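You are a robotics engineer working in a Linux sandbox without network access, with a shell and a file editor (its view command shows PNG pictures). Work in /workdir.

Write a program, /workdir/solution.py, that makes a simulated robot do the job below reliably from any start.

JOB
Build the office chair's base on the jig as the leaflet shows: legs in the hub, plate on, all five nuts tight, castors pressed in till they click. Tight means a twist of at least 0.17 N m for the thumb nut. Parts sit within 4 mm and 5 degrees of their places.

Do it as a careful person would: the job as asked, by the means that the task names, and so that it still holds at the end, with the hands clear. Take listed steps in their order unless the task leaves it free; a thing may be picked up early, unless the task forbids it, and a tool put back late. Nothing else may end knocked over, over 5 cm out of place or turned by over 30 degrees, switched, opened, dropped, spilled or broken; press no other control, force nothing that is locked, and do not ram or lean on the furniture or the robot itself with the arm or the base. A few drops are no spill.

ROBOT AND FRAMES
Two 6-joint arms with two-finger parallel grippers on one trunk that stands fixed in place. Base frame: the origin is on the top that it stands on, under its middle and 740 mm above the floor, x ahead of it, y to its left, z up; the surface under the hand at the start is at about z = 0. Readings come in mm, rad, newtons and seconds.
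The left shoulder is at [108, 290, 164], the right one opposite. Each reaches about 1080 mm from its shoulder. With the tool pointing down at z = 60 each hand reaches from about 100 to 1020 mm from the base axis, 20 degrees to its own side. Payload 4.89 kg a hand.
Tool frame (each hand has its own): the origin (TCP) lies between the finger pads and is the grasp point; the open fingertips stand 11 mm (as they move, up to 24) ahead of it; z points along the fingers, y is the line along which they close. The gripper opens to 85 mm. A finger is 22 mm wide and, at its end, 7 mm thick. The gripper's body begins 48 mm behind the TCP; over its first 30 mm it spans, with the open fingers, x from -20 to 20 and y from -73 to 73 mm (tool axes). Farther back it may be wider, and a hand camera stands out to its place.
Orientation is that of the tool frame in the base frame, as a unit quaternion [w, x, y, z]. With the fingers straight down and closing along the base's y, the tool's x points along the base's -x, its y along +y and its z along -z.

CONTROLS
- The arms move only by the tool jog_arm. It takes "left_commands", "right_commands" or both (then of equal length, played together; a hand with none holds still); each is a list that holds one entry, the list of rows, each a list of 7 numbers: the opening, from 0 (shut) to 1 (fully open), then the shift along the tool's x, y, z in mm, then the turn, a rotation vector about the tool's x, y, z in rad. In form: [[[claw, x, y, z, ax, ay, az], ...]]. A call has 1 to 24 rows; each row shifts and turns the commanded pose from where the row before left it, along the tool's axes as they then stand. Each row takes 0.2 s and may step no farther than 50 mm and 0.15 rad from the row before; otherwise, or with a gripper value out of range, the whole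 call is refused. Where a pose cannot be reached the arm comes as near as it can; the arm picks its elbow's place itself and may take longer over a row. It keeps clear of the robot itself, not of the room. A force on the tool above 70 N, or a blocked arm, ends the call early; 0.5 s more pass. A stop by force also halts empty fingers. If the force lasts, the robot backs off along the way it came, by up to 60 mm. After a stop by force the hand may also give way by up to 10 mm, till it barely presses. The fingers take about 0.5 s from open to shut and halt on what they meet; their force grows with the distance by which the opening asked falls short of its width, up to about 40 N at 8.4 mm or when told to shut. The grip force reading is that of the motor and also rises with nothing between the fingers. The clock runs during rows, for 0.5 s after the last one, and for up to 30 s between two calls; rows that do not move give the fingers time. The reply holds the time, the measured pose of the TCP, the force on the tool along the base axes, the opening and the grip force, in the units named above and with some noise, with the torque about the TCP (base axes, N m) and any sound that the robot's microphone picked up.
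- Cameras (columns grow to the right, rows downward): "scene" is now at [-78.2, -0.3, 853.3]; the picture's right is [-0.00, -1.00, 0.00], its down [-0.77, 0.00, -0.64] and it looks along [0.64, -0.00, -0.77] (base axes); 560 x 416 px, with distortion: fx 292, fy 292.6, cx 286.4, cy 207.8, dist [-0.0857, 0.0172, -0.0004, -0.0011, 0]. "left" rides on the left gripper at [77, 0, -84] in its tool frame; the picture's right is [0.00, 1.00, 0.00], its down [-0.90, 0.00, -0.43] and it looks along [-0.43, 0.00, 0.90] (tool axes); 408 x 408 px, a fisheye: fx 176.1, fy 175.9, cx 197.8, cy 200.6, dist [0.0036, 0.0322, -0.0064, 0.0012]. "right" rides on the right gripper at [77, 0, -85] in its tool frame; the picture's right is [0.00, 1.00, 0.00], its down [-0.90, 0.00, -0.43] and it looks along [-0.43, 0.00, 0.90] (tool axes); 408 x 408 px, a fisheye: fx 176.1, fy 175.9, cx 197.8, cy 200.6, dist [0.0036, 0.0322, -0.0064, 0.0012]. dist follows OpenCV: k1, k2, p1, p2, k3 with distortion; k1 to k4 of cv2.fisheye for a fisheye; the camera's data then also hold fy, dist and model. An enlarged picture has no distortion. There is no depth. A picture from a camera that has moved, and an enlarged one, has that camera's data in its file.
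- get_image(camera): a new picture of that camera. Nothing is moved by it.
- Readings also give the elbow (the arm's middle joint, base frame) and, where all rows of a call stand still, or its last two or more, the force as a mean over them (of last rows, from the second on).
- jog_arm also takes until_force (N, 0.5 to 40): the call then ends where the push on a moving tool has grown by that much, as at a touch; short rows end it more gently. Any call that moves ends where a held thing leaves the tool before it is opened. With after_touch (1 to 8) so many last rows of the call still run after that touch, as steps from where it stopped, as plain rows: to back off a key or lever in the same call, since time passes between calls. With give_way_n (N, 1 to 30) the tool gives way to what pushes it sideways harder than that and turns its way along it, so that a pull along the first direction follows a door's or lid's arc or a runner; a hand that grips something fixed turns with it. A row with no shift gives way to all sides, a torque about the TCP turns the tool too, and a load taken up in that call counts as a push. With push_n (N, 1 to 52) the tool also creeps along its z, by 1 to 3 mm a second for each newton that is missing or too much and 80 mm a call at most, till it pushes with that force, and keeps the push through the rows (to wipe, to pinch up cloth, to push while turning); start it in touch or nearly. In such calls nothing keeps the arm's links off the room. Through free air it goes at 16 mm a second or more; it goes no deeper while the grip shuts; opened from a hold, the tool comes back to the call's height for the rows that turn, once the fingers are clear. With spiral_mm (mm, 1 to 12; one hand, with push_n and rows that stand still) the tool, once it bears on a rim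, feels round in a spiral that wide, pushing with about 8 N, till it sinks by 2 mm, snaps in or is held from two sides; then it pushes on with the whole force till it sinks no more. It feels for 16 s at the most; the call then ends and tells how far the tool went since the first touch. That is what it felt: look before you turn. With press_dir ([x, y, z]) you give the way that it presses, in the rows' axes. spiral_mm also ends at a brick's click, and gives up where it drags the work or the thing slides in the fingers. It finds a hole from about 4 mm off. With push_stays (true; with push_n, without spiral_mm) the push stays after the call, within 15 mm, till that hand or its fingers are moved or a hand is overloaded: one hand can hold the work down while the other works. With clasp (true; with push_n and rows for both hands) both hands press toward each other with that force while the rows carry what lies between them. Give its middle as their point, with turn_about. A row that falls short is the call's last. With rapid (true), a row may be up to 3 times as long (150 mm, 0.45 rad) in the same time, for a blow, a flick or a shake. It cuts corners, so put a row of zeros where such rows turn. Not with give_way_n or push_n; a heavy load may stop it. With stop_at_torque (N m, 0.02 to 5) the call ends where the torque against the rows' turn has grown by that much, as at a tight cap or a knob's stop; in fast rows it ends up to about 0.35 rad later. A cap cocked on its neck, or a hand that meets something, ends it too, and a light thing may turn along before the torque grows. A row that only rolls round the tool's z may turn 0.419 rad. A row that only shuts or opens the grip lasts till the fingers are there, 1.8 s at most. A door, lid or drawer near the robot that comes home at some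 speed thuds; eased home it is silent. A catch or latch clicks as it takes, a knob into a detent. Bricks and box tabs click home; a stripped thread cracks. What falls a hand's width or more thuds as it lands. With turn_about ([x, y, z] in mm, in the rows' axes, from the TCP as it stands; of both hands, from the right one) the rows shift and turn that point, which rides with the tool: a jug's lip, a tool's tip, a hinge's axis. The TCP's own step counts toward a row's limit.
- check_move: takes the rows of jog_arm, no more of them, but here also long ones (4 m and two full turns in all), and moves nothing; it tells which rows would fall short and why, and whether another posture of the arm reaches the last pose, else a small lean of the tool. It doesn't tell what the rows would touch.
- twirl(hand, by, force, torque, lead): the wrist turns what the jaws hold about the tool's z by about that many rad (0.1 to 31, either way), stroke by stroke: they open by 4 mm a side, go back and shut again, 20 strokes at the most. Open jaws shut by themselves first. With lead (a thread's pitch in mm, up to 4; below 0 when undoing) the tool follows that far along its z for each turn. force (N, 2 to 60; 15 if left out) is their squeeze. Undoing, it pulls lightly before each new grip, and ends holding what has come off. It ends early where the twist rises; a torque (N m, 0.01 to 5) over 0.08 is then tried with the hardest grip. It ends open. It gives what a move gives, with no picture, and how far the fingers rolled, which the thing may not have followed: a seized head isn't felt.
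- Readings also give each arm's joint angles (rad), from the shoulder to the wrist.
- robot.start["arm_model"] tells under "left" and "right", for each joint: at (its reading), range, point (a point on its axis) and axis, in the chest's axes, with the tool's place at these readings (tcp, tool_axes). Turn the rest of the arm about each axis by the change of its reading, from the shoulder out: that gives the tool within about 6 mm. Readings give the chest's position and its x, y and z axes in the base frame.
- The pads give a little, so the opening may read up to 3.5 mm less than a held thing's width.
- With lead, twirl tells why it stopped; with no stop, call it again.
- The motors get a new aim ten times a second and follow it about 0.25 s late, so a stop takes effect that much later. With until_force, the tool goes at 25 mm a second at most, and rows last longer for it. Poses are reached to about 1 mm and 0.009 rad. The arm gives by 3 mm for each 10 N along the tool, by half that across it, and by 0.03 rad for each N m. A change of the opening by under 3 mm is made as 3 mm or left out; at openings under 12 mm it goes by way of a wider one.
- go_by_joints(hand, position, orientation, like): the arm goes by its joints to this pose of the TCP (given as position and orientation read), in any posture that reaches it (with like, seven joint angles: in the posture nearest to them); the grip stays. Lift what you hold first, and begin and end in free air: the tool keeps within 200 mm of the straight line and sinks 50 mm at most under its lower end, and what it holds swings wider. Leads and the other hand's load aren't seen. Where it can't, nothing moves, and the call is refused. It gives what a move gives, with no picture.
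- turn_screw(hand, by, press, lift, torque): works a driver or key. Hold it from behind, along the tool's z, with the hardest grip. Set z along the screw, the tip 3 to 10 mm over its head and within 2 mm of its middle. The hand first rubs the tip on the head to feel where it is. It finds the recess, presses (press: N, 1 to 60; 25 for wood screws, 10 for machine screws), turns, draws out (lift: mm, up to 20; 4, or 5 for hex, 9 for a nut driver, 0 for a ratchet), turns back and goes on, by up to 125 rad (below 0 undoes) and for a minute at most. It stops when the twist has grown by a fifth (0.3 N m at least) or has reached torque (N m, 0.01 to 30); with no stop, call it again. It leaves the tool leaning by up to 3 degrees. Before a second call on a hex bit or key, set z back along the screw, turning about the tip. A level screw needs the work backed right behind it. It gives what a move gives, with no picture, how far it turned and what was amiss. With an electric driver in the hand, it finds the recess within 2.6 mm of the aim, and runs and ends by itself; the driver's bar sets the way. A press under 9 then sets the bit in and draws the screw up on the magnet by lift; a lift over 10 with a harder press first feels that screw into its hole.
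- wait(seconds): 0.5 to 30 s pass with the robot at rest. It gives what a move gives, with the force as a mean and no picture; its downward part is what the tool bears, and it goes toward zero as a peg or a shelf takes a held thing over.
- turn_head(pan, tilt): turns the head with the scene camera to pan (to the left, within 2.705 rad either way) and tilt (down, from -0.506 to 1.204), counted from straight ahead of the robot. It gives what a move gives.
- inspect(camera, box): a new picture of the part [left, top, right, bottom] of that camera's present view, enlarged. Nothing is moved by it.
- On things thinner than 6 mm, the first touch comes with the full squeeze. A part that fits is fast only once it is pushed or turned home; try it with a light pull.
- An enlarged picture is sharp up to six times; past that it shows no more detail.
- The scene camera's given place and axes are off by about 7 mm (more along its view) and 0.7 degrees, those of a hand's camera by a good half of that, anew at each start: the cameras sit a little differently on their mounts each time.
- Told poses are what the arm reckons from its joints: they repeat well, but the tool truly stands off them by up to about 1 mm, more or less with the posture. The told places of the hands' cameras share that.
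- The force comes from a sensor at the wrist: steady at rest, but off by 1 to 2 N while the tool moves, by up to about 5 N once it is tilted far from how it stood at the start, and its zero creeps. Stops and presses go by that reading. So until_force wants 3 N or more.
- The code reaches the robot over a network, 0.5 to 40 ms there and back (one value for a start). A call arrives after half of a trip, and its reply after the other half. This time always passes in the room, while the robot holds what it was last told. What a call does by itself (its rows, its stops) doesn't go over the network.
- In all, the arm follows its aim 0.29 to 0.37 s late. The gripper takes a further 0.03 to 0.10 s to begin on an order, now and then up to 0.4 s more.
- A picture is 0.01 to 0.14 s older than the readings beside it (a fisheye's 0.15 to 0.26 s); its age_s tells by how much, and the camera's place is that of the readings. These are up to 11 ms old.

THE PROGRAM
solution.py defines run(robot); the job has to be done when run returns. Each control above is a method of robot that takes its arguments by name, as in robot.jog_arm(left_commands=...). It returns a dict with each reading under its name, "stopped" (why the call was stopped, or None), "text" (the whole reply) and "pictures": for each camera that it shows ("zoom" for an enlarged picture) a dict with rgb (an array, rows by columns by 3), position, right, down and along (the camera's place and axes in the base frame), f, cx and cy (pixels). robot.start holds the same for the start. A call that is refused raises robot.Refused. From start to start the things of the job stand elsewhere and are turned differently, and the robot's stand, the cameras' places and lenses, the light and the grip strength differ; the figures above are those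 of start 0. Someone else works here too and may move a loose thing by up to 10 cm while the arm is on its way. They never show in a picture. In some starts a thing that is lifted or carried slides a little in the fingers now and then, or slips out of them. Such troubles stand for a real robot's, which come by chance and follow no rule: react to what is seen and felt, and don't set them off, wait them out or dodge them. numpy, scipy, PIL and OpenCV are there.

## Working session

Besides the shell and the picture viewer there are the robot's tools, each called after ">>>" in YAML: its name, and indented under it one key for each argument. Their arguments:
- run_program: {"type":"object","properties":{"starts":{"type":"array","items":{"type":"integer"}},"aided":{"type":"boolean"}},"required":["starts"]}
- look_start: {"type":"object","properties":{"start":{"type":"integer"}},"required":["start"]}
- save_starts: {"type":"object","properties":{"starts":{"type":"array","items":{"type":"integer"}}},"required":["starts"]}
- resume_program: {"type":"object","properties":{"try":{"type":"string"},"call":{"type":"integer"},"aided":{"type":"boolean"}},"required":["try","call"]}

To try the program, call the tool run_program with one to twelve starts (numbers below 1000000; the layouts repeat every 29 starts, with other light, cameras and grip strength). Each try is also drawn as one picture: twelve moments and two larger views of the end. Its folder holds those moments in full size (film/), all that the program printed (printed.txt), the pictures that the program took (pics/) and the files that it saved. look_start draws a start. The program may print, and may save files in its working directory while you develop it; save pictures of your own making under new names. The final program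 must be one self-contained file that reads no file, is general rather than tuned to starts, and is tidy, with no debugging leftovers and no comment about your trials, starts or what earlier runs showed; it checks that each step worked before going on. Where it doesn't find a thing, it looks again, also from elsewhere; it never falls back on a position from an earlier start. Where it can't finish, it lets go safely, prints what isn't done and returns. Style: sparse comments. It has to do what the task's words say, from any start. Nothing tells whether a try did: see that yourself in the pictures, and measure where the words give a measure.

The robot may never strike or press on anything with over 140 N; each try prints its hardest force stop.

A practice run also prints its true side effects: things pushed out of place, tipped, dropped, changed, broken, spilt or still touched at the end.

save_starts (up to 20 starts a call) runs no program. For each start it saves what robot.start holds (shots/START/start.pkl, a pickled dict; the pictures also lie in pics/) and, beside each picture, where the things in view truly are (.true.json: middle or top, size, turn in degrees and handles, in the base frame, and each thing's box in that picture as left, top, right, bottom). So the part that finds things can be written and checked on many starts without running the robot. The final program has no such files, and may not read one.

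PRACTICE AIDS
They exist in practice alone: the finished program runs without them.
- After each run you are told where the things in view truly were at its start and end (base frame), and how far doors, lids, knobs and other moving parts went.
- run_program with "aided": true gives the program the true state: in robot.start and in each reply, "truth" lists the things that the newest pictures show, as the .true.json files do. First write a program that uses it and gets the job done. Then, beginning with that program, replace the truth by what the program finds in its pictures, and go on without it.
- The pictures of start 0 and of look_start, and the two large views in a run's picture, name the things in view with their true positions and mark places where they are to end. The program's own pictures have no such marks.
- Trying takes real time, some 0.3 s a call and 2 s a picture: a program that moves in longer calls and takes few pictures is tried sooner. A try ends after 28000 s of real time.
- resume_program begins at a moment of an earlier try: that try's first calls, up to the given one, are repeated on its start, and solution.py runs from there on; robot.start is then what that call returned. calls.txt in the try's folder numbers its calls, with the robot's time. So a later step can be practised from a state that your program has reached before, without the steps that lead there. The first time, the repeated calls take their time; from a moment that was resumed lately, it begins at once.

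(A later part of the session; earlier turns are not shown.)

```bash
cd /workdir/dev; cat src/e_arm.py src/f_bench.py
```

```text
# ---------------------------------------------------------------- the arms

TOOL_LENGTH = 242.0
JOINT_LOW = np.array([-2.2, -1.2, 0.25, 0.25, 0.4, -3.0])
JOINT_HIGH = np.array([1.5, 1.7, 2.65, 3.0, np.pi - 0.4, 3.0])
PLAY = 12.0
BACK = 50.0
HOME = (-0.05, -0.35, 1.75, 1.4, np.pi / 2, 0)
CAMERA = frame((77, 0, -84.5), [[0, -0.9026, -0.4305], [1, 0, 0], [0, -0.4305, 0.9026]])


def fingertip(width):
    """How far the fingertips stand ahead of the TCP at an opening."""
    return np.sqrt(57.15 ** 2 - (width / 2 - 4.9) ** 2) - 32


def hand_balls(width):
    """The gripper and its camera as balls (x, y, z, radius) in the tool frame."""
    half, tip = width / 2, fingertip(width)
    finger = [(x, half + 3.7, tip - z, 3.7) for x in (-7.5, 0, 7.5) for z in (3.5, 10, 17, 24, 31)]
    finger += [(x, half + y, tip - z, r) for x in (-6, 6) for y, z, r in ((10, 38, 8), (17, 45, 9), (24, 52, 10))]
    finger += [(0, 0.55 * half + 30, tip - 72, 21), (0, 0.3 * half + 12, -68, 21), (0, 42, -92, 24)]
    body = [(0, 0, -105, 42), (0, 0, -145, 46), (0, 0, -190, 46), (80, 0, -100, 28), (55, 0, -130, 28), (-55, 0, -140, 32)]
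    return np.vstack([finger, np.array(finger) * (1, -1, 1, 1), body])


def spin(axis, angles):
    return Rotation.from_rotvec(np.outer(angles, np.eye(3)["xyz".index(axis)])).as_matrix()


class Linkage:
    """One arm's kinematics. The left arm is the mirror image of the right."""

    def __init__(self, side):
        self.mirror = np.diag([1.0, -1.0 if side == "left" else 1.0, 1.0, 1.0])
        self.shoulder = np.array([60.0, -420.0, 164.0])

    def _points(self, q):
        def out(angle, length):
            return length * np.c_[np.sin(angle), 0 * angle, np.cos(angle)]
        elbow = out(q[:, 1], 425)
        wrist = elbow + out(q[:, 1] + q[:, 2], 392)
        return elbow, wrist, wrist + out(q[:, 1] + q[:, 2] - q[:, 3] + np.pi / 2, 100) + (0, 134, 0)

    def forward(self, q):
        swing = spin("z", q[:, 0])
        poses = np.tile(np.eye(4), (len(q), 1, 1))
        poses[:, :3, :3] = (swing @ spin("y", q[:, 1] + q[:, 2] - q[:, 3]) @ spin("x", np.pi / 2 - q[:, 4])
                            @ DOWN[:3, :3] @ spin("z", q[:, 5]))
        poses[:, :3, 3] = self.shoulder + (swing @ self._points(q)[2][..., None])[..., 0] + TOOL_LENGTH * poses[:, :3, 2]
        return self.mirror @ poses @ self.mirror

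    def solve(self, poses):
        """Joint angles for a stack of tool poses, and which of them lie within the joints' ranges."""
        poses = self.mirror @ poses @ self.mirror
        x, y, z = (poses[:, :3, 3] - TOOL_LENGTH * poses[:, :3, 2] - self.shoulder).T
        radius = np.maximum(np.hypot(x, y), 135)
        q1 = np.arctan2(y, x) - np.arcsin(134 / radius)
        local = spin("z", -q1) @ poses[:, :3, :3]
        pitch, roll = np.arctan2(-local[:, 0, 2], -local[:, 2, 2]), np.arcsin(np.clip(-local[:, 1, 2], -1, 1))
        out, up = np.sqrt(radius ** 2 - 134 ** 2) - 100 * np.cos(pitch), z + 100 * np.sin(pitch)
        q3 = np.arccos(np.clip((out ** 2 + up ** 2 - 425 ** 2 - 392 ** 2) / (2 * 425 * 392), -1, 1))
        q2 = np.arctan2(out, up) - np.arctan2(392 * np.sin(q3), 425 + 392 * np.cos(q3))
        rest = DOWN[:3, :3] @ spin("x", roll) @ spin("y", -pitch) @ local
        q = np.c_[q1, q2, q3, q2 + q3 - pitch, np.pi / 2 + roll, np.arctan2(rest[:, 1, 0], rest[:, 0, 0])]
        return q, np.all((q > JOINT_LOW) & (q < JOINT_HIGH), axis=1)

    def balls(self, q):
        """The links as balls (x, y, z, radius), for a stack of joint angles."""
        elbow, wrist, hand = self._points(q)
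        y = np.array([0, 1, 0])
        links = [(k * elbow + 138 * y, 52) for k in np.linspace(0.3, 0.9, 9)]
        links += [(elbow + k * y, 60) for k in (20, 85, 150)]
        links += [(elbow + k * (wrist - elbow) + 7 * y, 42) for k in np.linspace(0.15, 0.9, 7)]
        links += [(wrist + k * y, 46) for k in (-10, 60, 134)] + [(hand, 50), (1.5 * hand - 0.5 * (wrist + 134 * y), 42)]
        centres = np.stack([centre for centre, _ in links], 1) @ np.swapaxes(spin("z", q[:, 0]), 1, 2) + self.shoulder
        return np.dstack([carry(self.mirror, centres), np.tile([radius for _, radius in links], (len(q), 1))])


def placed(pose, balls):
    centres = carry(pose, balls[:, :3])
    return np.concatenate([centres, np.broadcast_to(balls[:, 3:], (*centres.shape[:-1], 1))], -1)


def gap(balls, things, most=25.0):
    """How far each ball is from the nearest thing, up to most."""
    gaps = np.full(len(balls), most)
    reach = balls[:, 3] + most
    for thing in things:
        corners = carry(thing.pose, thing.shape.corners)
        near = np.flatnonzero(balls[:, 2] - reach < corners[:, 2].max())
        for k in (1, 0):
            near = near[abs(balls[near, k] - balls[near, k].clip(corners[:, k].min(), corners[:, k].max())) < reach[near]]
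        if len(near):
            distance = thing.shape.distance(carry(inv(thing.pose), balls[near, :3]), reach[near])
            gaps[near] = np.minimum(gaps[near], distance - balls[near, 3])
    return gaps


def between(a, b, shares):
    step = untwist(inv(a) @ b)
    return np.array([a @ twist(share * step) for share in shares])


class Arm(Linkage):
    """Moves one arm, and knows what it holds."""

    def __init__(self, bench, side):
        super().__init__(side)
        self.bench, self.side = bench, side
        self.aim, self.claw = self.pose, 1.0
        self.mount = np.eye(4)
        self.parked = Thing(PARKED, self.mirror)
        self.load, self.hold, self.grasp = None, None, None

    def read(self, name):
        return self.bench.reading[f"{self.side}_{name}"]

    @property
    def pose(self):
        w, x, y, z = self.read("orientation")
        return frame(self.read("position"), Rotation.from_quat([x, y, z, w]).as_matrix())

    @property
    def joints(self):
        return np.delete(self.read("joint angles"), 2)

    @property
    def width(self):
        return float(np.clip(self.read("gripper_width"), 0, 85))

    @property
    def holding(self):
        return self.load is not None and self.width > self.grasp.width / 2

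    @property
    def other(self):
        return next(arm for arm in self.bench.arms if arm is not self)

    def body(self):
        return np.vstack([self.balls(self.joints[None])[0], placed(self.pose, hand_balls(self.width))])

    def clearance(self, poses, width, things, load=None, most=25.0):
        """The least gap at each tool pose, the links' gaps counting half; minus infinity where it is out of reach."""
        q, reached = self.solve(poses)
        hand = hand_balls(width) if load is None else np.vstack([hand_balls(width), load])
        gaps = np.where(reached, most, -np.inf)
        for balls, share in ((self.balls(q[reached]) + (0, 0, 0, 4), 0.5), (placed(poses[reached], hand), 1.0)):
            found = share * gap(balls.reshape(-1, 4), [*things, self.other.parked], most / share)
            gaps[reached] = np.minimum(gaps[reached], found.reshape(balls.shape[:2]).min(1))
        return gaps

    def jog(self, poses, rest=0, **options):
        """Plays one row to each pose and then some rows at rest; gives the reason if it was stopped."""
        poses = [self.aim, *poses]
        poses += [poses[-1]] * rest
        rows = [[self.claw, *map(float, untwist(inv(a) @ b))] for a, b in zip(poses, poses[1:])]
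        for first in range(0, len(rows), 24):
            stopped = self.bench.call("jog_arm", **{f"{self.side}_commands": [rows[first:first + 24]]}, **options)["stopped"]
            if stopped:
                break
        distance, angle = apart(poses[-1], self.pose)
        astray = stopped or "push_n" in options or distance > 2.5 or angle > 1.2
        self.aim = self.pose if astray else between(poses[-1], self.pose, [0.5])[0]
        return stopped

    def line(self, goal, stride=20.0, rest=0, **options):
        distance, angle = apart(self.aim, goal)
        count = int(max(distance / stride, angle / 5)) + 1
        return self.jog(between(self.aim, goal, np.arange(1, count + 1) / count), rest, **options)

    def press(self, force, **options):
        """Pushes straight down."""
        return self.jog([], rest=6, push_n=force, press_dir=[-float(value) for value in self.aim[2, :3]], **options)

    def grip(self, width):
        self.claw = float(np.clip(width / 85, 0, 1))
        self.jog([], rest=1)

    def back_off(self):
        self.line(self.aim @ shift(z=-BACK), stride=12, rest=2)

    def let_go(self):
        thing, self.load = self.load, None
        thing.pose = self.pose @ self.hold
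        self.grip(max(self.width, self.grasp.width) + PLAY)
        self.back_off()
        return thing

    def check_load(self):
        if not self.holding:
            raise Trouble(f"the {self.side} hand has lost its load")

    def route(self, goal):
        """Tool poses for a clear way to the goal."""
        things = [thing for thing in self.bench.things if thing is not self.load]
        load = None if self.load is None else placed(self.hold, self.load.shape.skin())
        width = max(self.width, 85 * self.claw)
        start, end = self.solve(np.array([self.aim, goal]))[0]
        raise_arm = np.array([0, -1, 0, -1, 0, 0])
        ways = [[start + a * raise_arm, end + b * raise_arm] for a, b in sorted(
            itertools.product((0, 0.08, 0.18, 0.32, 0.5), repeat=2), key=sum)]
        chance = np.random.default_rng(0)
        ways += [[start + 0.1 * raise_arm, (start + end) / 2 + 0.3 * raise_arm + chance.normal(0, 0.35, 6), end + 0.1 * raise_arm]
                 for _ in range(40)]
        best, best_score = None, -np.inf
        for way in ways:
            rows = [self._stretch(a, b) for a, b in zip([start, *way], [*way, end]) if abs(a - b).max() > 1e-6]
            dense = self.forward(np.vstack([start[None], *[fine for fine, _ in rows]]))
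            gaps = self.clearance(dense, width, things, load)
            gone = np.r_[0, np.cumsum(norm(np.diff(dense[:, :3, 3], axis=0), axis=1))]
            wanted = np.minimum(18, np.minimum(gaps[0] + 0.15 * gone, gaps[-1] + 0.15 * (gone[-1] - gone)) - 1)
            score = np.min(gaps - wanted) if gaps.min() >= min(gaps[0], gaps[-1], 6) - 2 and gaps.min() > -np.inf else -np.inf
            if score > best_score:
                best, best_score = [pose for _, coarse in rows for pose in self.forward(coarse)], score
            if score >= 0:
                break
        if best is None:
            raise Trouble(f"the {self.side} arm has no clear way")
        return best

    def _stretch(self, a, b):
        """Joint angles from a to b: close together for checking, and one to a row, eased at both ends."""
        poses = self.forward(np.linspace(a, b, 21))
        steps = np.array([apart(first, second) for first, second in zip(poses, poses[1:])]).max(0) * 20
        size = max(steps[0] / (32 if self.load else 42), steps[1] / 7.5, abs(a - b).max() / 0.16)
        count = int(size) + 3
        pace = np.minimum(1, np.minimum(np.arange(count) + 1, count - np.arange(count)) / 2.5)
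        return np.linspace(a, b, int(3 * size) + 3)[1:], a + np.outer(np.cumsum(pace) / pace.sum(), b - a)

    def travel(self, goal):
        """Through free air to the goal, and to rest there."""
        self.other.make_way()
        stopped = self.jog(self.route(goal), rest=2)
        if not stopped and apart(self.aim, goal)[0] > 0.5:
            stopped = self.line(goal, rest=2)
        if stopped:
            raise Trouble(f"the {self.side} arm was stopped: {stopped}")

    def make_way(self):
        home = self.forward(np.array([HOME]))[0]
        if apart(self.pose, home)[0] > 30 and self.jog(self.route(home)):
            raise Trouble(f"the {self.side} arm could not make way")

    def regard(self, point, distance, tilt=0, unlike=None):
        """Brings the camera this far from the point, at about this tilt and on another side than unlike, if it can."""
        views = [(a, t, r, d) for t in (0, 15, 30, 45) for a in range(0, 360 if t else 1, 45)
                 for r in range(0, 360, 45) for d in (1, 1.3, 1.7)]
        poses = np.array([shift(*point) @ turn("z", a) @ turn("y", t) @ turn("z", r) @ DOWN @ shift(-77, 0, 84.5 - d * distance)
                          for a, t, r, d in views])
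        eyes = carry(poses, CAMERA[:3, 3])
        tilts, distances = np.array(views)[:, [1, 3]].T
        costs = norm((self.solve(poses)[0] - self.joints) * (2, 2, 2, 1, 1, 0.6), axis=1) + abs(tilts - tilt) / 12 + 6 * distances
        if unlike is not None:
            costs += 100 * (unit(eyes - point) @ unit(unlike - point) > np.cos(np.radians(24)))
        costs[self.clearance(poses, 85, self.bench.things) < 12] = np.inf
        for k in np.argsort(costs)[:np.sum(costs < np.inf)]:
            if not any(thing.hides(point[None] + (0, 0, 25), eyes[k])[0] for thing in self.bench.things if thing.shape is LEAFLET):
                self.claw = 1.0
                self.travel(poses[k])
                return True
        return False

    def picture(self, point=None, radius=0.0):
        """The hand camera's whole view, or the part around a point, enlarged."""
        if point is None:
            data = self.bench.call("get_image", camera=self.side)["pictures"][self.side]
        else:
            lens = self.bench.lenses[self.side]
            x, y, z = carry(inv(self.pose @ CAMERA @ self.mount), point)
            middle = (lens["cx"], lens["cy"]) + lens["f"] * np.arctan2(np.hypot(x, y), z) * unit([x, y])
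            half = np.clip(lens["f"] * np.arctan(radius / norm([x, y, z])), 34, 130)
            middle = middle.clip(half, len(lens["rgb"]) - half)
            corners = [int(value) for value in np.r_[middle - half, middle + half]]
            data = self.bench.call("inspect", camera=self.side, box=corners)["pictures"]["zoom"]
        return Picture(data, self.mount, self.bench.body())


# ---------------------------------------------------------------- finding things

def resting(shape, up):
    """The pose in which a shape lies on the plane z = 0 with this side up, its centre over the origin."""
    pose = frame((0, 0, 0), Rotation.align_vectors([[0, 0, 1]], [up])[0].as_matrix())
    x, y, _ = carry(pose, shape.centre)
    return shift(-x, -y, -carry(pose, shape.corners)[:, 2].min()) @ pose


def about(point, *turns):
    return [shift(*point) @ pose @ shift(*np.negative(point)) for pose in itertools.chain(*turns)]


@dataclass(eq=False)
class Kind:
    """How a kind of part is looked for."""
    name: str
    shape: Shape
    count: int
    colour: str
    area: float
    bridge: int
    ups: list
    headings: range
    lookalikes: list
    span: float
    step: float
    distance: float


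LEGS = Kind("leg", LEG, count=5, colour="dark", area=3500, bridge=4, span=48, step=6, distance=260,
            ups=[(-0.168, 0, 0.986), (0.04, 1, 0), (0.04, -1, 0), (0.09, 0, -1)], headings=range(0, 360, 4),
            lookalikes=[shift(x) for x in range(-36, 37, 3)])
PLATES = Kind("clamp plate", PLATE, count=1, colour="brass", area=3500, bridge=4, span=40, step=4, distance=220,
              ups=[(0, 0, 1)], headings=range(0, 72, 6), lookalikes=[turn("z", angle) for angle in range(-36, 36)])
NUTS = Kind("thumb nut", NUT, count=5, colour="red", area=120, bridge=1, span=12, step=1.5, distance=170,
            ups=[(0, 0, 1), (0, 0, -1), (1, 0, 0)], headings=range(0, 360, 15),
            lookalikes=[turn("z", angle) for angle in range(-20, 25, 5)])
CASTORS = Kind("castor", CASTOR, count=5, colour="dark", area=900, bridge=7, span=28, step=4, distance=200,
               ups=[(0, 1, 0), (0, -1, 0), *circle((0, 0, 0), "y", 1, np.arange(0, 360, 30))[1]], headings=range(0, 360, 15),
               lookalikes=about(AXLE, (turn("y", angle) @ turn("z", flip) for angle in range(0, 360, 4) for flip in (0, 180))))
KINDS = {kind.shape: kind for kind in (LEGS, PLATES, NUTS, CASTORS)}
TABLE = np.array([(-470, 290), (-620, 645)])
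CELL = 2.5
SURE = 0.48


class Bench:
    """The robot's latest readings, and where everything is."""

    def __init__(self, robot):
        self.robot, self.reading, self.heard = robot, robot.start, ""
        self.lenses = robot.start["pictures"]
        self.arms = self.left, self.right = Arm(self, "left"), Arm(self, "right")
        self.room, self.jig, self.hub, self.leaflet = (Thing(shape, np.eye(4)) for shape in (ROOM, JIG, HUB, LEAFLET))
        self.things = [self.room, self.jig, self.hub, self.leaflet, Thing(MAST, np.eye(4))]

    def call(self, control, **arguments):
        try:
            reply = getattr(self.robot, control)(**arguments)
        except self.robot.Refused as refusal:
            raise Trouble(f"{control} was refused: {refusal}") from refusal
        self.reading = {**self.reading, **reply}
        self.heard += str(reply.get("heard", ""))
        return reply

    def body(self):
        return np.vstack([arm.body() for arm in self.arms])

    def loose(self, kind=None):
        return [thing for thing in self.things if thing.loose and (kind is None or thing.shape is kind.shape)]

    def missing(self, kind):
        return kind.count - sum(thing.shape is kind.shape for thing in self.things)

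    def around(self, thing=None):
        """What may hide the thing."""
        return [other for other in self.things if other is not thing and other.shape not in (ROOM, MAST)]

    def set_hub(self, pose):
        self.hub.pose = shift(*pose[:2, 3], HUB_TOP) @ turn("z", heading(pose))
        self.jig.pose = self.room.pose = self.hub.pose @ shift(z=-HUB_TOP)

    def find_jig(self):
        pictures = [Picture(data, np.eye(4), self.body()) for data in self.lenses.values()]
        for _ in range(3):
            guesses = search(JIG, [shift(690) @ turn("z", angle) for angle in range(-32, 33, 8)], pictures, 240, 12, count=6)
            guesses = [fit(JIG, pose, pictures, (20, 20, 0.1, 0.1, 0.1, 8), (20, 12, 8)).pose @ shift(z=HUB_TOP) for pose in guesses]
            found = [fit(HUB, pose, [picture], (15, 15, 0.1, 0.1, 0.1, 3), (16, 10, 6)) for pose in guesses for picture in pictures]
            pose, share, _ = likeliest(found)
            if share > 0.55:
                self.set_hub(pose)
                return self.find_leaflet(pictures)
            pictures = [Picture(self.call("inspect", camera="scene", box=[110, 60, 450, 320])["pictures"]["zoom"], np.eye(4), self.body())]
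            pictures += [arm.picture() for arm in self.arms]
        raise Trouble("the jig was not found")

    def find_leaflet(self, pictures):
        poses = [self.jig.pose @ shift(-260) @ turn("z", angle) for angle in range(-24, 25, 3)]
        pose = search(LEAFLET, poses, pictures, 200, 10)[0]
        self.leaflet.pose = fit(LEAFLET, pose, pictures, (10, 10, 0.1, 0.1, 0.1, 2), (14, 10, 7)).pose

    def calibrate(self, arm):
        """Finds how the hand's camera sits on its mount, from views of the hub from all round."""
        top, pictures = self.hub.pose[:3, 3], []
        views = [(0, 0, roll, aside) for roll, aside in ((0, 0), (100, 50), (170, -40), (-100, 50), (0, -70), (0, 70))]
        views += [(side, 30, 0, 0) for side in (90, 180, 270)]
        poses = np.array([shift(*top) @ turn("z", side) @ turn("y", tilt) @ turn("z", roll - side) @ DOWN @ shift(-77, aside, -135)
                          for side, tilt, roll, aside in views])
        poses = poses[arm.clearance(poses, 85, self.things) > 12]
        if len(poses) < 4:
            raise Trouble(f"the {arm.side} camera cannot be brought over the hub")
        arm.claw = 1.0
        for pose in poses[np.argsort(arm.solve(poses)[0][:, 5])]:
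            arm.travel(pose)
            pictures.append(arm.picture(self.hub.pose[:3, 3], 100))
            if len(pictures) == 1:
                guess = search(HUB, [self.hub.pose @ turn("z", angle) for angle in (-6, -3, 0, 3, 6)], pictures, 30, 3)[0]
                self.set_hub(fit(HUB, guess, pictures, (5, 5, 2, 0.1, 0.1, 3)).pose)
        pose, share, _ = fit(HUB, self.hub.pose, pictures, (8, 8, 0.3, 0.05, 0.05, 2), (9, 6, 4, 2.5, 1.5, 0.8, 0.8),
                          pivot=self.hub.pose, mount_slack=(4, 4, 4, 0.5, 0.5, 0.5))
        if share < 0.4:
            raise Trouble(f"the {arm.side} camera does not show the hub clearly")
        arm.mount = pictures[0].mount
        self.set_hub(pose)

    def ground(self, points):
        """The height of what is fixed under each point."""
        heights = np.arange(0.0, 100)
        columns = np.c_[np.repeat(points[:, :2], len(heights), axis=0), np.tile(heights, len(points)), np.zeros(len(heights) * len(points))]
        inside = gap(columns, [thing for thing in self.things if not thing.loose and thing.shape is not LEAFLET], 1.0) <= 0
        return (inside.reshape(len(points), -1) * heights).max(1)

    def recognise(self, kind, point, pictures, scenery):
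        """The best fit of this kind of part near a point, in any way that it can lie."""
        grounds = self.ground(np.vstack([point, circle(point, "z", 0.7 * kind.shape.radius, np.arange(0, 360, 60))[0]]))
        rests = [resting(kind.shape, up) for up in kind.ups]
        poses = [shift(*point[:2], height) @ turn("z", angle) @ rest for height in np.unique(6 * np.round(grounds / 6))
                 for rest in rests for angle in kind.headings]
        slack = (5, 5, 5, 5, 5, 10) if len(pictures) > 1 else (5, 5, 0.04 * kind.shape.radius, 4, 4, 10)
        found = [fit(kind.shape, pose, pictures, slack, kind.step * np.array([1.5, 1, 0.5, 0.25]), scenery)
                 for pose in search(kind.shape, poses, pictures, kind.span, kind.step, scenery, count=6)]
        best = likeliest(found).pose
        found += [fit(kind.shape, pose, pictures, slack, (2.5, 1.5, 1), scenery)
                  for pose in search(kind.shape, best @ np.array(kind.lookalikes), pictures, 1.5, 1.5, scenery)]
        return likeliest(found)

    def patches(self, picture):
        """A map of the table from one picture: its cells' places, which are in view, and their colours."""
        cells = box(*(np.arange(*ends, CELL) for ends in TABLE), [18]).reshape(len(np.arange(*TABLE[0], CELL)), -1, 3)
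        cells = carry(self.jig.pose, cells)
        seen = unit(picture.eye - cells)[..., 2] > 0.55
        seen[seen] = picture.shows(cells[seen], [self.leaflet], skin=-12)
        seen = cv2.erode(seen.astype(np.uint8), np.ones((9, 9))) > 0
        image = sample(picture.smooth(1)[0], picture.project(cells)) ** 2 + 0.01
        bare = seen & (norm(cells[..., :2] - self.hub.pose[:2, 3], axis=2) > 270)
        red, green, blue = np.moveaxis(image / np.median(image[bare if bare.sum() > 500 else ...].reshape(-1, 3), axis=0), -1, 0)
        colours = {"red": red > 1.55 * green, "brass": (green > 1.5 * blue) & (red < 1.5 * green) & (green < 1.15),
                   "dark": (green < 0.66) & (red < 1.25 * green) & (blue > 0.75 * green)}
        return cells, seen, {kind: seen & (cv2.morphologyEx((colours[kind.colour] & seen).astype(np.uint8), cv2.MORPH_CLOSE,
                                                            np.ones((kind.bridge,) * 2)) > 0) for kind in KINDS.values()}

    def survey(self, arm):
        """Brings the loose things up to date with what the hand's camera sees from where it is."""
        picture = arm.picture()
        cells, seen, colours = self.patches(picture)
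        for thing in self.loose():
            near = seen & (norm(cells - thing.centre, axis=2) < 2 * thing.shape.radius)
            near[near] = thing.hides(cells[near], picture.eye, 1.5)
            near[near] = picture.shows(cells[near], self.around(thing))
            kind = KINDS[thing.shape]
            if thing is not arm.load and near.sum() * CELL ** 2 > kind.area and colours[kind][near].mean() < 0.5:
                if fit(thing.shape, thing.pose, [picture], (2, 2, 1, 1, 1, 2), (4, 3), self.around(thing)).share < SURE:
                    self.things.remove(thing)
        for kind in KINDS.values():
            tried = []
            while self.missing(kind) and len(tried) < 6:
                point = self.blob(kind, picture, cells, colours[kind], tried)
                if point is None:
                    break
                pose, share, _ = self.recognise(kind, point, [arm.picture(point, kind.shape.radius + kind.span)], self.around())
                thing = Thing(kind.shape, pose, loose=True)
                if share > SURE and all(norm(thing.centre - other.centre) > 18 for other in self.around()):
                    self.things.append(thing)
                else:
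                    tried.append(point)

    def blob(self, kind, picture, cells, mask, tried):
        """The middle of a patch of this kind's colour that nothing known accounts for."""
        mask = mask.copy()
        for thing in self.around():
            if thing.shape is HUB or thing.shape in KINDS and KINDS[thing.shape].colour == kind.colour:
                mask[mask] = ~thing.hides(cells[mask], picture.eye, -6)
        for point in tried:
            mask &= norm(cells - point, axis=2) > 0.8 * kind.span
        mask = cv2.morphologyEx(mask.astype(np.uint8), cv2.MORPH_OPEN, np.ones((3, 3) if kind is NUTS else (5, 5)))
        count, labels, stats, _ = cv2.connectedComponentsWithStats(mask)
        if count == 1 or stats[1:, cv2.CC_STAT_AREA].max() * CELL ** 2 < kind.area:
            return None
        patch = cells[labels == 1 + np.argmax(stats[1:, cv2.CC_STAT_AREA])]
        point = patch[np.argmax(norm(patch - patch.mean(0), axis=1))]
        for reach in (1.8, 1.1, 0.9):
            point = patch[norm(patch - point, axis=1) < reach * kind.shape.radius].mean(0)
        return point
```

```bash
cd /workdir/dev; cat src/a_geometry.py src/b_shapes.py src/c_models.py
```

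```text
"""Builds the office chair's base on the jig: legs, clamp plate, thumb nuts, castors.

Lengths are in mm and poses are 4 x 4 matrices in the robot's base frame. Parts are found by fitting
edge models to the pictures, and every grasp and path is checked against a model of the bench.
"""
import itertools
from collections import Counter, namedtuple
from dataclasses import dataclass

import cv2
import numpy as np
from scipy.optimize import least_squares
from scipy.spatial import ConvexHull
from scipy.spatial.transform import Rotation


class Trouble(Exception):
    """A step did not work."""


# ---------------------------------------------------------------- geometry

def shift(x=0.0, y=0.0, z=0.0):
    pose = np.eye(4)
    pose[:3, 3] = x, y, z
    return pose


def turn(axis, degrees):
    i, j = {"x": (1, 2), "y": (2, 0), "z": (0, 1)}[axis]
    c, s = np.cos(np.radians(degrees)), np.sin(np.radians(degrees))
    pose = np.eye(4)
    pose[i, i], pose[i, j], pose[j, i], pose[j, j] = c, -s, s, c
    return pose


def frame(position, rotation):
    pose = shift(*position)
    pose[:3, :3] = rotation
    return pose


def twist(vector):
    return frame(vector[:3], Rotation.from_rotvec(vector[3:]).as_matrix())


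def untwist(pose):
    return np.r_[pose[:3, 3], Rotation.from_matrix(pose[:3, :3]).as_rotvec()]


def carry(pose, points):
    """Points (n, 3) moved by a pose, or by each of a stack of poses."""
    points = np.asarray(points, float)
    moved = points @ np.swapaxes(pose[..., :3, :3], -1, -2)
    return moved + (pose[..., :3, 3] if points.ndim == 1 else pose[..., None, :3, 3])


def unit(vector):
    vector = np.asarray(vector, float)
    return vector / np.maximum(np.linalg.norm(vector, axis=-1, keepdims=True), 1e-9)


def heading(pose):
    return np.degrees(np.arctan2(pose[1, 0], pose[0, 0]))


def lean(pose):
    return np.degrees(np.arccos(np.clip(pose[..., 2, 2], -1, 1)))


def apart(a, b):
    """Distance and angle in degrees between two poses."""
    step = untwist(inv(a) @ b)
    return np.linalg.norm(step[:3]), np.degrees(np.linalg.norm(step[3:]))


inv = np.linalg.inv
norm = np.linalg.norm
DOWN = turn("y", 180)


# ---------------------------------------------------------------- shapes

def box(x, y, z):
    return np.array(list(itertools.product(x, y, z)), float)


def circle(centre, axis, radius, angles):
    """Points on a circle about a coordinate axis, with their outward directions."""
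    k = "xyz".index(axis)
    outward = np.zeros((len(angles), 3))
    outward[:, (k + 1) % 3], outward[:, (k + 2) % 3] = np.cos(np.radians(angles)), np.sin(np.radians(angles))
    return np.asarray(centre, float) + radius * outward, outward


def drum(centre, axis, radius, ends, sides=16):
    along = np.eye(3)["xyz".index(axis)]
    rim = circle(centre, axis, radius, np.arange(sides) * 360 / sides)[0]
    return np.vstack([rim + end * along for end in ends])


class Shape:
    """Convex solids for hiding and clearance, and the edges that show in a picture."""

    def __init__(self, spacing=4.0):
        self.spacing = spacing
        self.solids, self.tubes = [], []
        self.corners, self.edges = np.zeros((0, 3)), np.zeros((0, 9))

    def solid(self, points):
        hull = ConvexHull(points)
        self.solids.append((np.unique(hull.equations.round(5), axis=0), hull.min_bound, hull.max_bound))
        self.corners = np.vstack([self.corners, hull.points[hull.vertices]])
        self.centre = (self.corners.min(0) + self.corners.max(0)) / 2
        self.radius = norm(self.corners - self.centre, axis=1).max()
        return self

    def _samples(self, a, b):
        count = max(1, round(norm(b - a) / self.spacing))
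        points = a + (b - a) * ((np.arange(count) + 0.5) / count)[:, None]
        return np.c_[points, np.tile(unit(b - a), (count, 1)), np.zeros((count, 3))]

    def line(self, *points, bright=(0, 0, 0)):
        """bright points to the lighter side where that is known."""
        points = np.array(points, float)
        rows = np.vstack([self._samples(a, b) for a, b in zip(points, points[1:])])
        rows[:, 6:] = bright
        self.edges = np.vstack([self.edges, rows])

    def ring(self, centre, axis, radius, span=(0, 360), bright=0):
        """bright is 1 where the outside is known to be the lighter side, -1 for the inside."""
        turns = (span[1] - span[0]) / 360
        count = round(turns * max(12, 2 * np.pi * radius / self.spacing))
        points, outward = circle(centre, axis, radius, span[0] + 360 * turns * (np.arange(count) + 0.5) / count)
        tangents = np.cross(np.eye(3)["xyz".index(axis)], outward)
        self.edges = np.vstack([self.edges, np.c_[points, tangents, bright * outward]])

    def tube(self, a, b, radius):
        self.tubes.append((self._samples(np.array(a, float), np.array(b, float)), radius))

    def skin(self):
        """Points on the surface, as balls of no size."""
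        points = np.vstack([self.corners[::1 + len(self.corners) // 60], self.edges[::1 + len(self.edges) // 60, :3]])
        return np.c_[points, np.zeros(len(points))]

    def hides(self, points, eye, skin=0.5):
        rays = eye - points
        hidden = np.zeros(len(points), bool)
        for planes, _, _ in self.solids:
            height = points @ planes[:, :3].T + planes[:, 3] + skin
            rate = rays @ planes[:, :3].T + 1e-9
            crossing = -height / rate
            enter = np.where(rate < 0, crossing, 0).max(1).clip(0)
            hidden |= enter < np.where(rate > 0, crossing, 1).min(1).clip(None, 1)
        return hidden

    def outline(self, eye):
        """Rows of point, tangent and lighter side for the edges seen from eye, in the shape's frame."""
        rows = [self.edges]
        for samples, radius in self.tubes:
            sight = eye - samples[0, :3]
            sight -= samples[0, 3:6] * (sight @ samples[0, 3:6])
            cosine = min(radius / max(norm(sight), 1e-6), 1.0)
            for side in (-1, 1):
                offset = cosine * unit(sight) + side * np.sqrt(1 - cosine ** 2) * np.cross(samples[0, 3:6], unit(sight))
                rows.append(samples + np.r_[radius * offset, np.zeros(6)])
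        rows = np.vstack(rows)
        return rows[~self.hides(rows[:, :3], eye)]

    def distance(self, points, reach):
        """A lower bound of the distance to the surface, below zero inside; looked at up to reach."""
        distance = np.full(len(points), np.inf)
        near = np.flatnonzero(norm(points - self.centre, axis=1) < self.radius + reach)
        for planes, low, high in self.solids:
            outside = norm(np.maximum(low - points[near], points[near] - high).clip(0), axis=1)
            close = outside < reach[near]
            gap = (points[near[close]] @ planes[:, :3].T + planes[:, 3]).max(1)
            gap = np.where(gap > 0, np.maximum(gap, outside[close]), gap)
            distance[near[close]] = np.minimum(distance[near[close]], gap)
        return distance


# ---------------------------------------------------------------- the parts and the bench

FIFTHS = [turn("z", 72 * k) for k in range(5)]
HUB_TOP = 62.0
STUD = turn("z", 36) @ shift(57.3)
SOCKET = shift(253.1, 0, 20.7)
AXLE = np.array([20.0, 0.0, 35.0])


def leg_shape():
    """In the hub's frame, as mounted along x."""
    shape = Shape(5)
    cuts = [(38.8, 18.5, 0, -39), (75.8, 12, 0, -39), (93.3, 24, 1.9, -29.4), (240.8, 17.75, 13.3, -5.1)]
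    for pair in zip(cuts, cuts[1:]):
        shape.solid(np.vstack([box([x], [-half, half], [top, foot]) for x, half, top, foot in pair]))
    socket = SOCKET[:3, 3]
    shape.solid(drum(socket, "z", 17.8, (-25, 0)))
    shape.ring(socket, "z", 17.8)
    shape.ring(socket, "z", 5.6, bright=1)
    shape.tube(socket - (0, 0, 20), socket, 17.8)
    shape.line((38.8, -18.5, 0), (38.8, 18.5, 0))

    def deck(x, y):
        return x, y, np.interp(x, (93.3, 240.8), (1.9, 13.3))

    for side in (-1, 1):
        shape.line(*[(x, side * half, top) for x, half, top, _ in cuts])
        shape.line(*[(x, side * half, foot) for x, half, _, foot in cuts])
        shape.line((38.8, side * 18.5, 0), (38.8, side * 18.5, -39))
        shape.line(deck(98.2, side * 15), deck(228.3, side * 15), bright=(0, side, 0))
        for near in 98.2 + 33.08 * np.arange(4):
            far = near + 30.88
            shape.line(deck(near, side * 2), deck(near, side * 13), bright=(-1, 0, 0))
            shape.line(deck(far, side * 2), deck(far, side * 13), bright=(1, 0, 0))
    return shape


def plate_shape():
    shape = Shape(5)
    shape.solid(drum((0, 0, 0), "z", 74, (0, 3), 30)).solid(drum((0, 0, 0), "z", 28, (3, 17)))
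    shape.ring((0, 0, 3), "z", 74)
    shape.ring((0, 0, 17), "z", 28)
    shape.ring((0, 0, 17), "z", 25)
    for fifth in FIFTHS:
        shape.ring(carry(fifth @ STUD, (0, 0, 3)), "z", 3.5)
    return shape


def nut_shape():
    shape = Shape(2)
    shape.solid(drum((0, 0, 0), "z", 11.6, (9.5, 21))).solid(drum((0, 0, 0), "z", 6.7, (0, 9.5)))
    angles = np.arange(33) * 360 / 32
    lobes = circle((0, 0, 0), "z", 11.75 + 0.55 * np.cos(np.radians(8 * angles))[:, None], angles)[0]
    for height in (9.5, 21):
        shape.line(*(lobes + (0, 0, height)))
    shape.ring((0, 0, 0), "z", 6.7)
    shape.tube((0, 0, 0), (0, 0, 9.5), 6.7)
    return shape


def castor_shape():
    """From the collar's seat, z toward the wheels and y along their axle."""
    shape = Shape(3)
    hood = circle(AXLE, "y", 28.5, np.linspace(93, 242, 7))[0]
    for side in (-1, 1):
        across = np.array([0, side, 0])
        shape.solid(np.vstack([drum(AXLE, "y", 25, (12 * side, 17 * side), 20), drum(AXLE, "y", 23.2, (7.4 * side, 24 * side), 20)]))
        shape.ring(AXLE + 24 * across, "y", 23.3, bright=-1)
        shape.ring(AXLE + 24 * across, "y", 17.6, bright=1)
        shape.ring(AXLE + 22 * across, "y", 28.5, (93, 242))
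        shape.ring(AXLE + 7.4 * across, "y", 23.1, (-80, 80))
    shape.solid(np.vstack([hood + (0, 22, 0), hood - (0, 22, 0)]))
    for end in hood[[0, -1]]:
        shape.line(end - (0, 22, 0), end + (0, 22, 0))
    shape.solid(drum((0, 0, 0), "z", 5.5, (-22, 0), 10)).solid(drum((0, 0, 0), "z", 8.4, (0, 33), 10))
    shape.tube((0, 0, -19), (0, 0, 0), 5.5)
    shape.tube((0, 0, 2), (0, 0, 33), 8.3)
    for height, radius in ((-22, 3.8), (2, 8.3), (33, 8.3)):
        shape.ring((0, 0, height), "z", radius)
    return shape


def hub_shape():
    """From the middle of its top."""
    shape = Shape(4)
    shape.solid(drum((0, 0, 0), "z", 74, (-HUB_TOP, -40), 20))
    shape.solid(np.vstack([carry(fifth, box([38.3], [-19.2, 19.2], [-40, 0])) for fifth in FIFTHS]))
    shape.ring((0, 0, -3.8), "z", 23.1)
    for k, fifth in enumerate(FIFTHS):
        shape.line(*carry(fifth, [(72.8, -13.3, 0), (38.3, -19.2, 0), (38.3, 19.2, 0), (72.8, 13.3, 0)]))
        shape.ring((0, 0, 0), "z", 74, (72 * k + 10.4, 72 * k + 61.6))
        wedge = np.vstack([circle((0, 0, 0), "z", 74, np.linspace(10.4, 61.6, 5))[0],
                           circle((0, 0, 0), "z", 42.8, [26.6, 45.4])[0]])
        shape.solid(carry(fifth, np.vstack([wedge, wedge - (0, 0, 40)])))
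        shape.solid(carry(fifth @ STUD, drum((0, 0, 0), "z", 3, (0, 10), 6)))
    return shape


def jig_shape():
    """The board, its five blocks and the strip beside it, from the table under the hub."""
    shape = Shape(12)
    shape.solid(np.vstack([carry(fifth, box([-218], [-150, 150], [0, 12])) for fifth in FIFTHS]))
    for fifth in FIFTHS:
        shape.solid(carry(fifth, box([206, 241], [-20, 20], [12, 47])))
        shape.line(*carry(fifth, [(-218, -140, 12), (-218, 140, 12)]))
    return shape.solid(box([-223, 156], [316, 354], [0, 28.5]))


def leaflet_shape():
    """The leaflet on its stand, from the middle of its lower edge."""
    shape = Shape(14)
    shape.solid(np.vstack([box([0, -3], [-210, 210], [4]), box([-151, -154], [-210, 210], [263])]))
    shape.solid(box([-190, 0], [-210, 210], [0, 4]))
    shape.line((0, -210, 4), (-151, -210, 263), (-151, 210, 263), (0, 210, 4), (0, -210, 4))
    shape.line((-20, -210, 4), (-190, -210, 4), (-190, 210, 4), (-20, 210, 4))
    for side in (-131, 131):
        shape.solid(np.vstack([box([-180, 0], [side - 1, side + 1], [4]), box([-122], [side - 1, side + 1], [205])]))
        shape.line((-40, side + np.sign(side), 4), (-180, side + np.sign(side), 4))
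    return shape


LEG, PLATE, NUT, CASTOR = leg_shape(), plate_shape(), nut_shape(), castor_shape()
HUB, JIG, LEAFLET = hub_shape(), jig_shape(), leaflet_shape()
ROOM = Shape().solid(box([-2000, 2000], [-2000, 2000], [-100, 0])).solid(box([-2000, 2000], [-900, -630], [0, 2000]))
MAST = Shape().solid(box([-160, 20], [-60, 60], [0, 950]))
PARKED = Shape().solid(box([270, 510], [-480, -235], [365, 700]))
```

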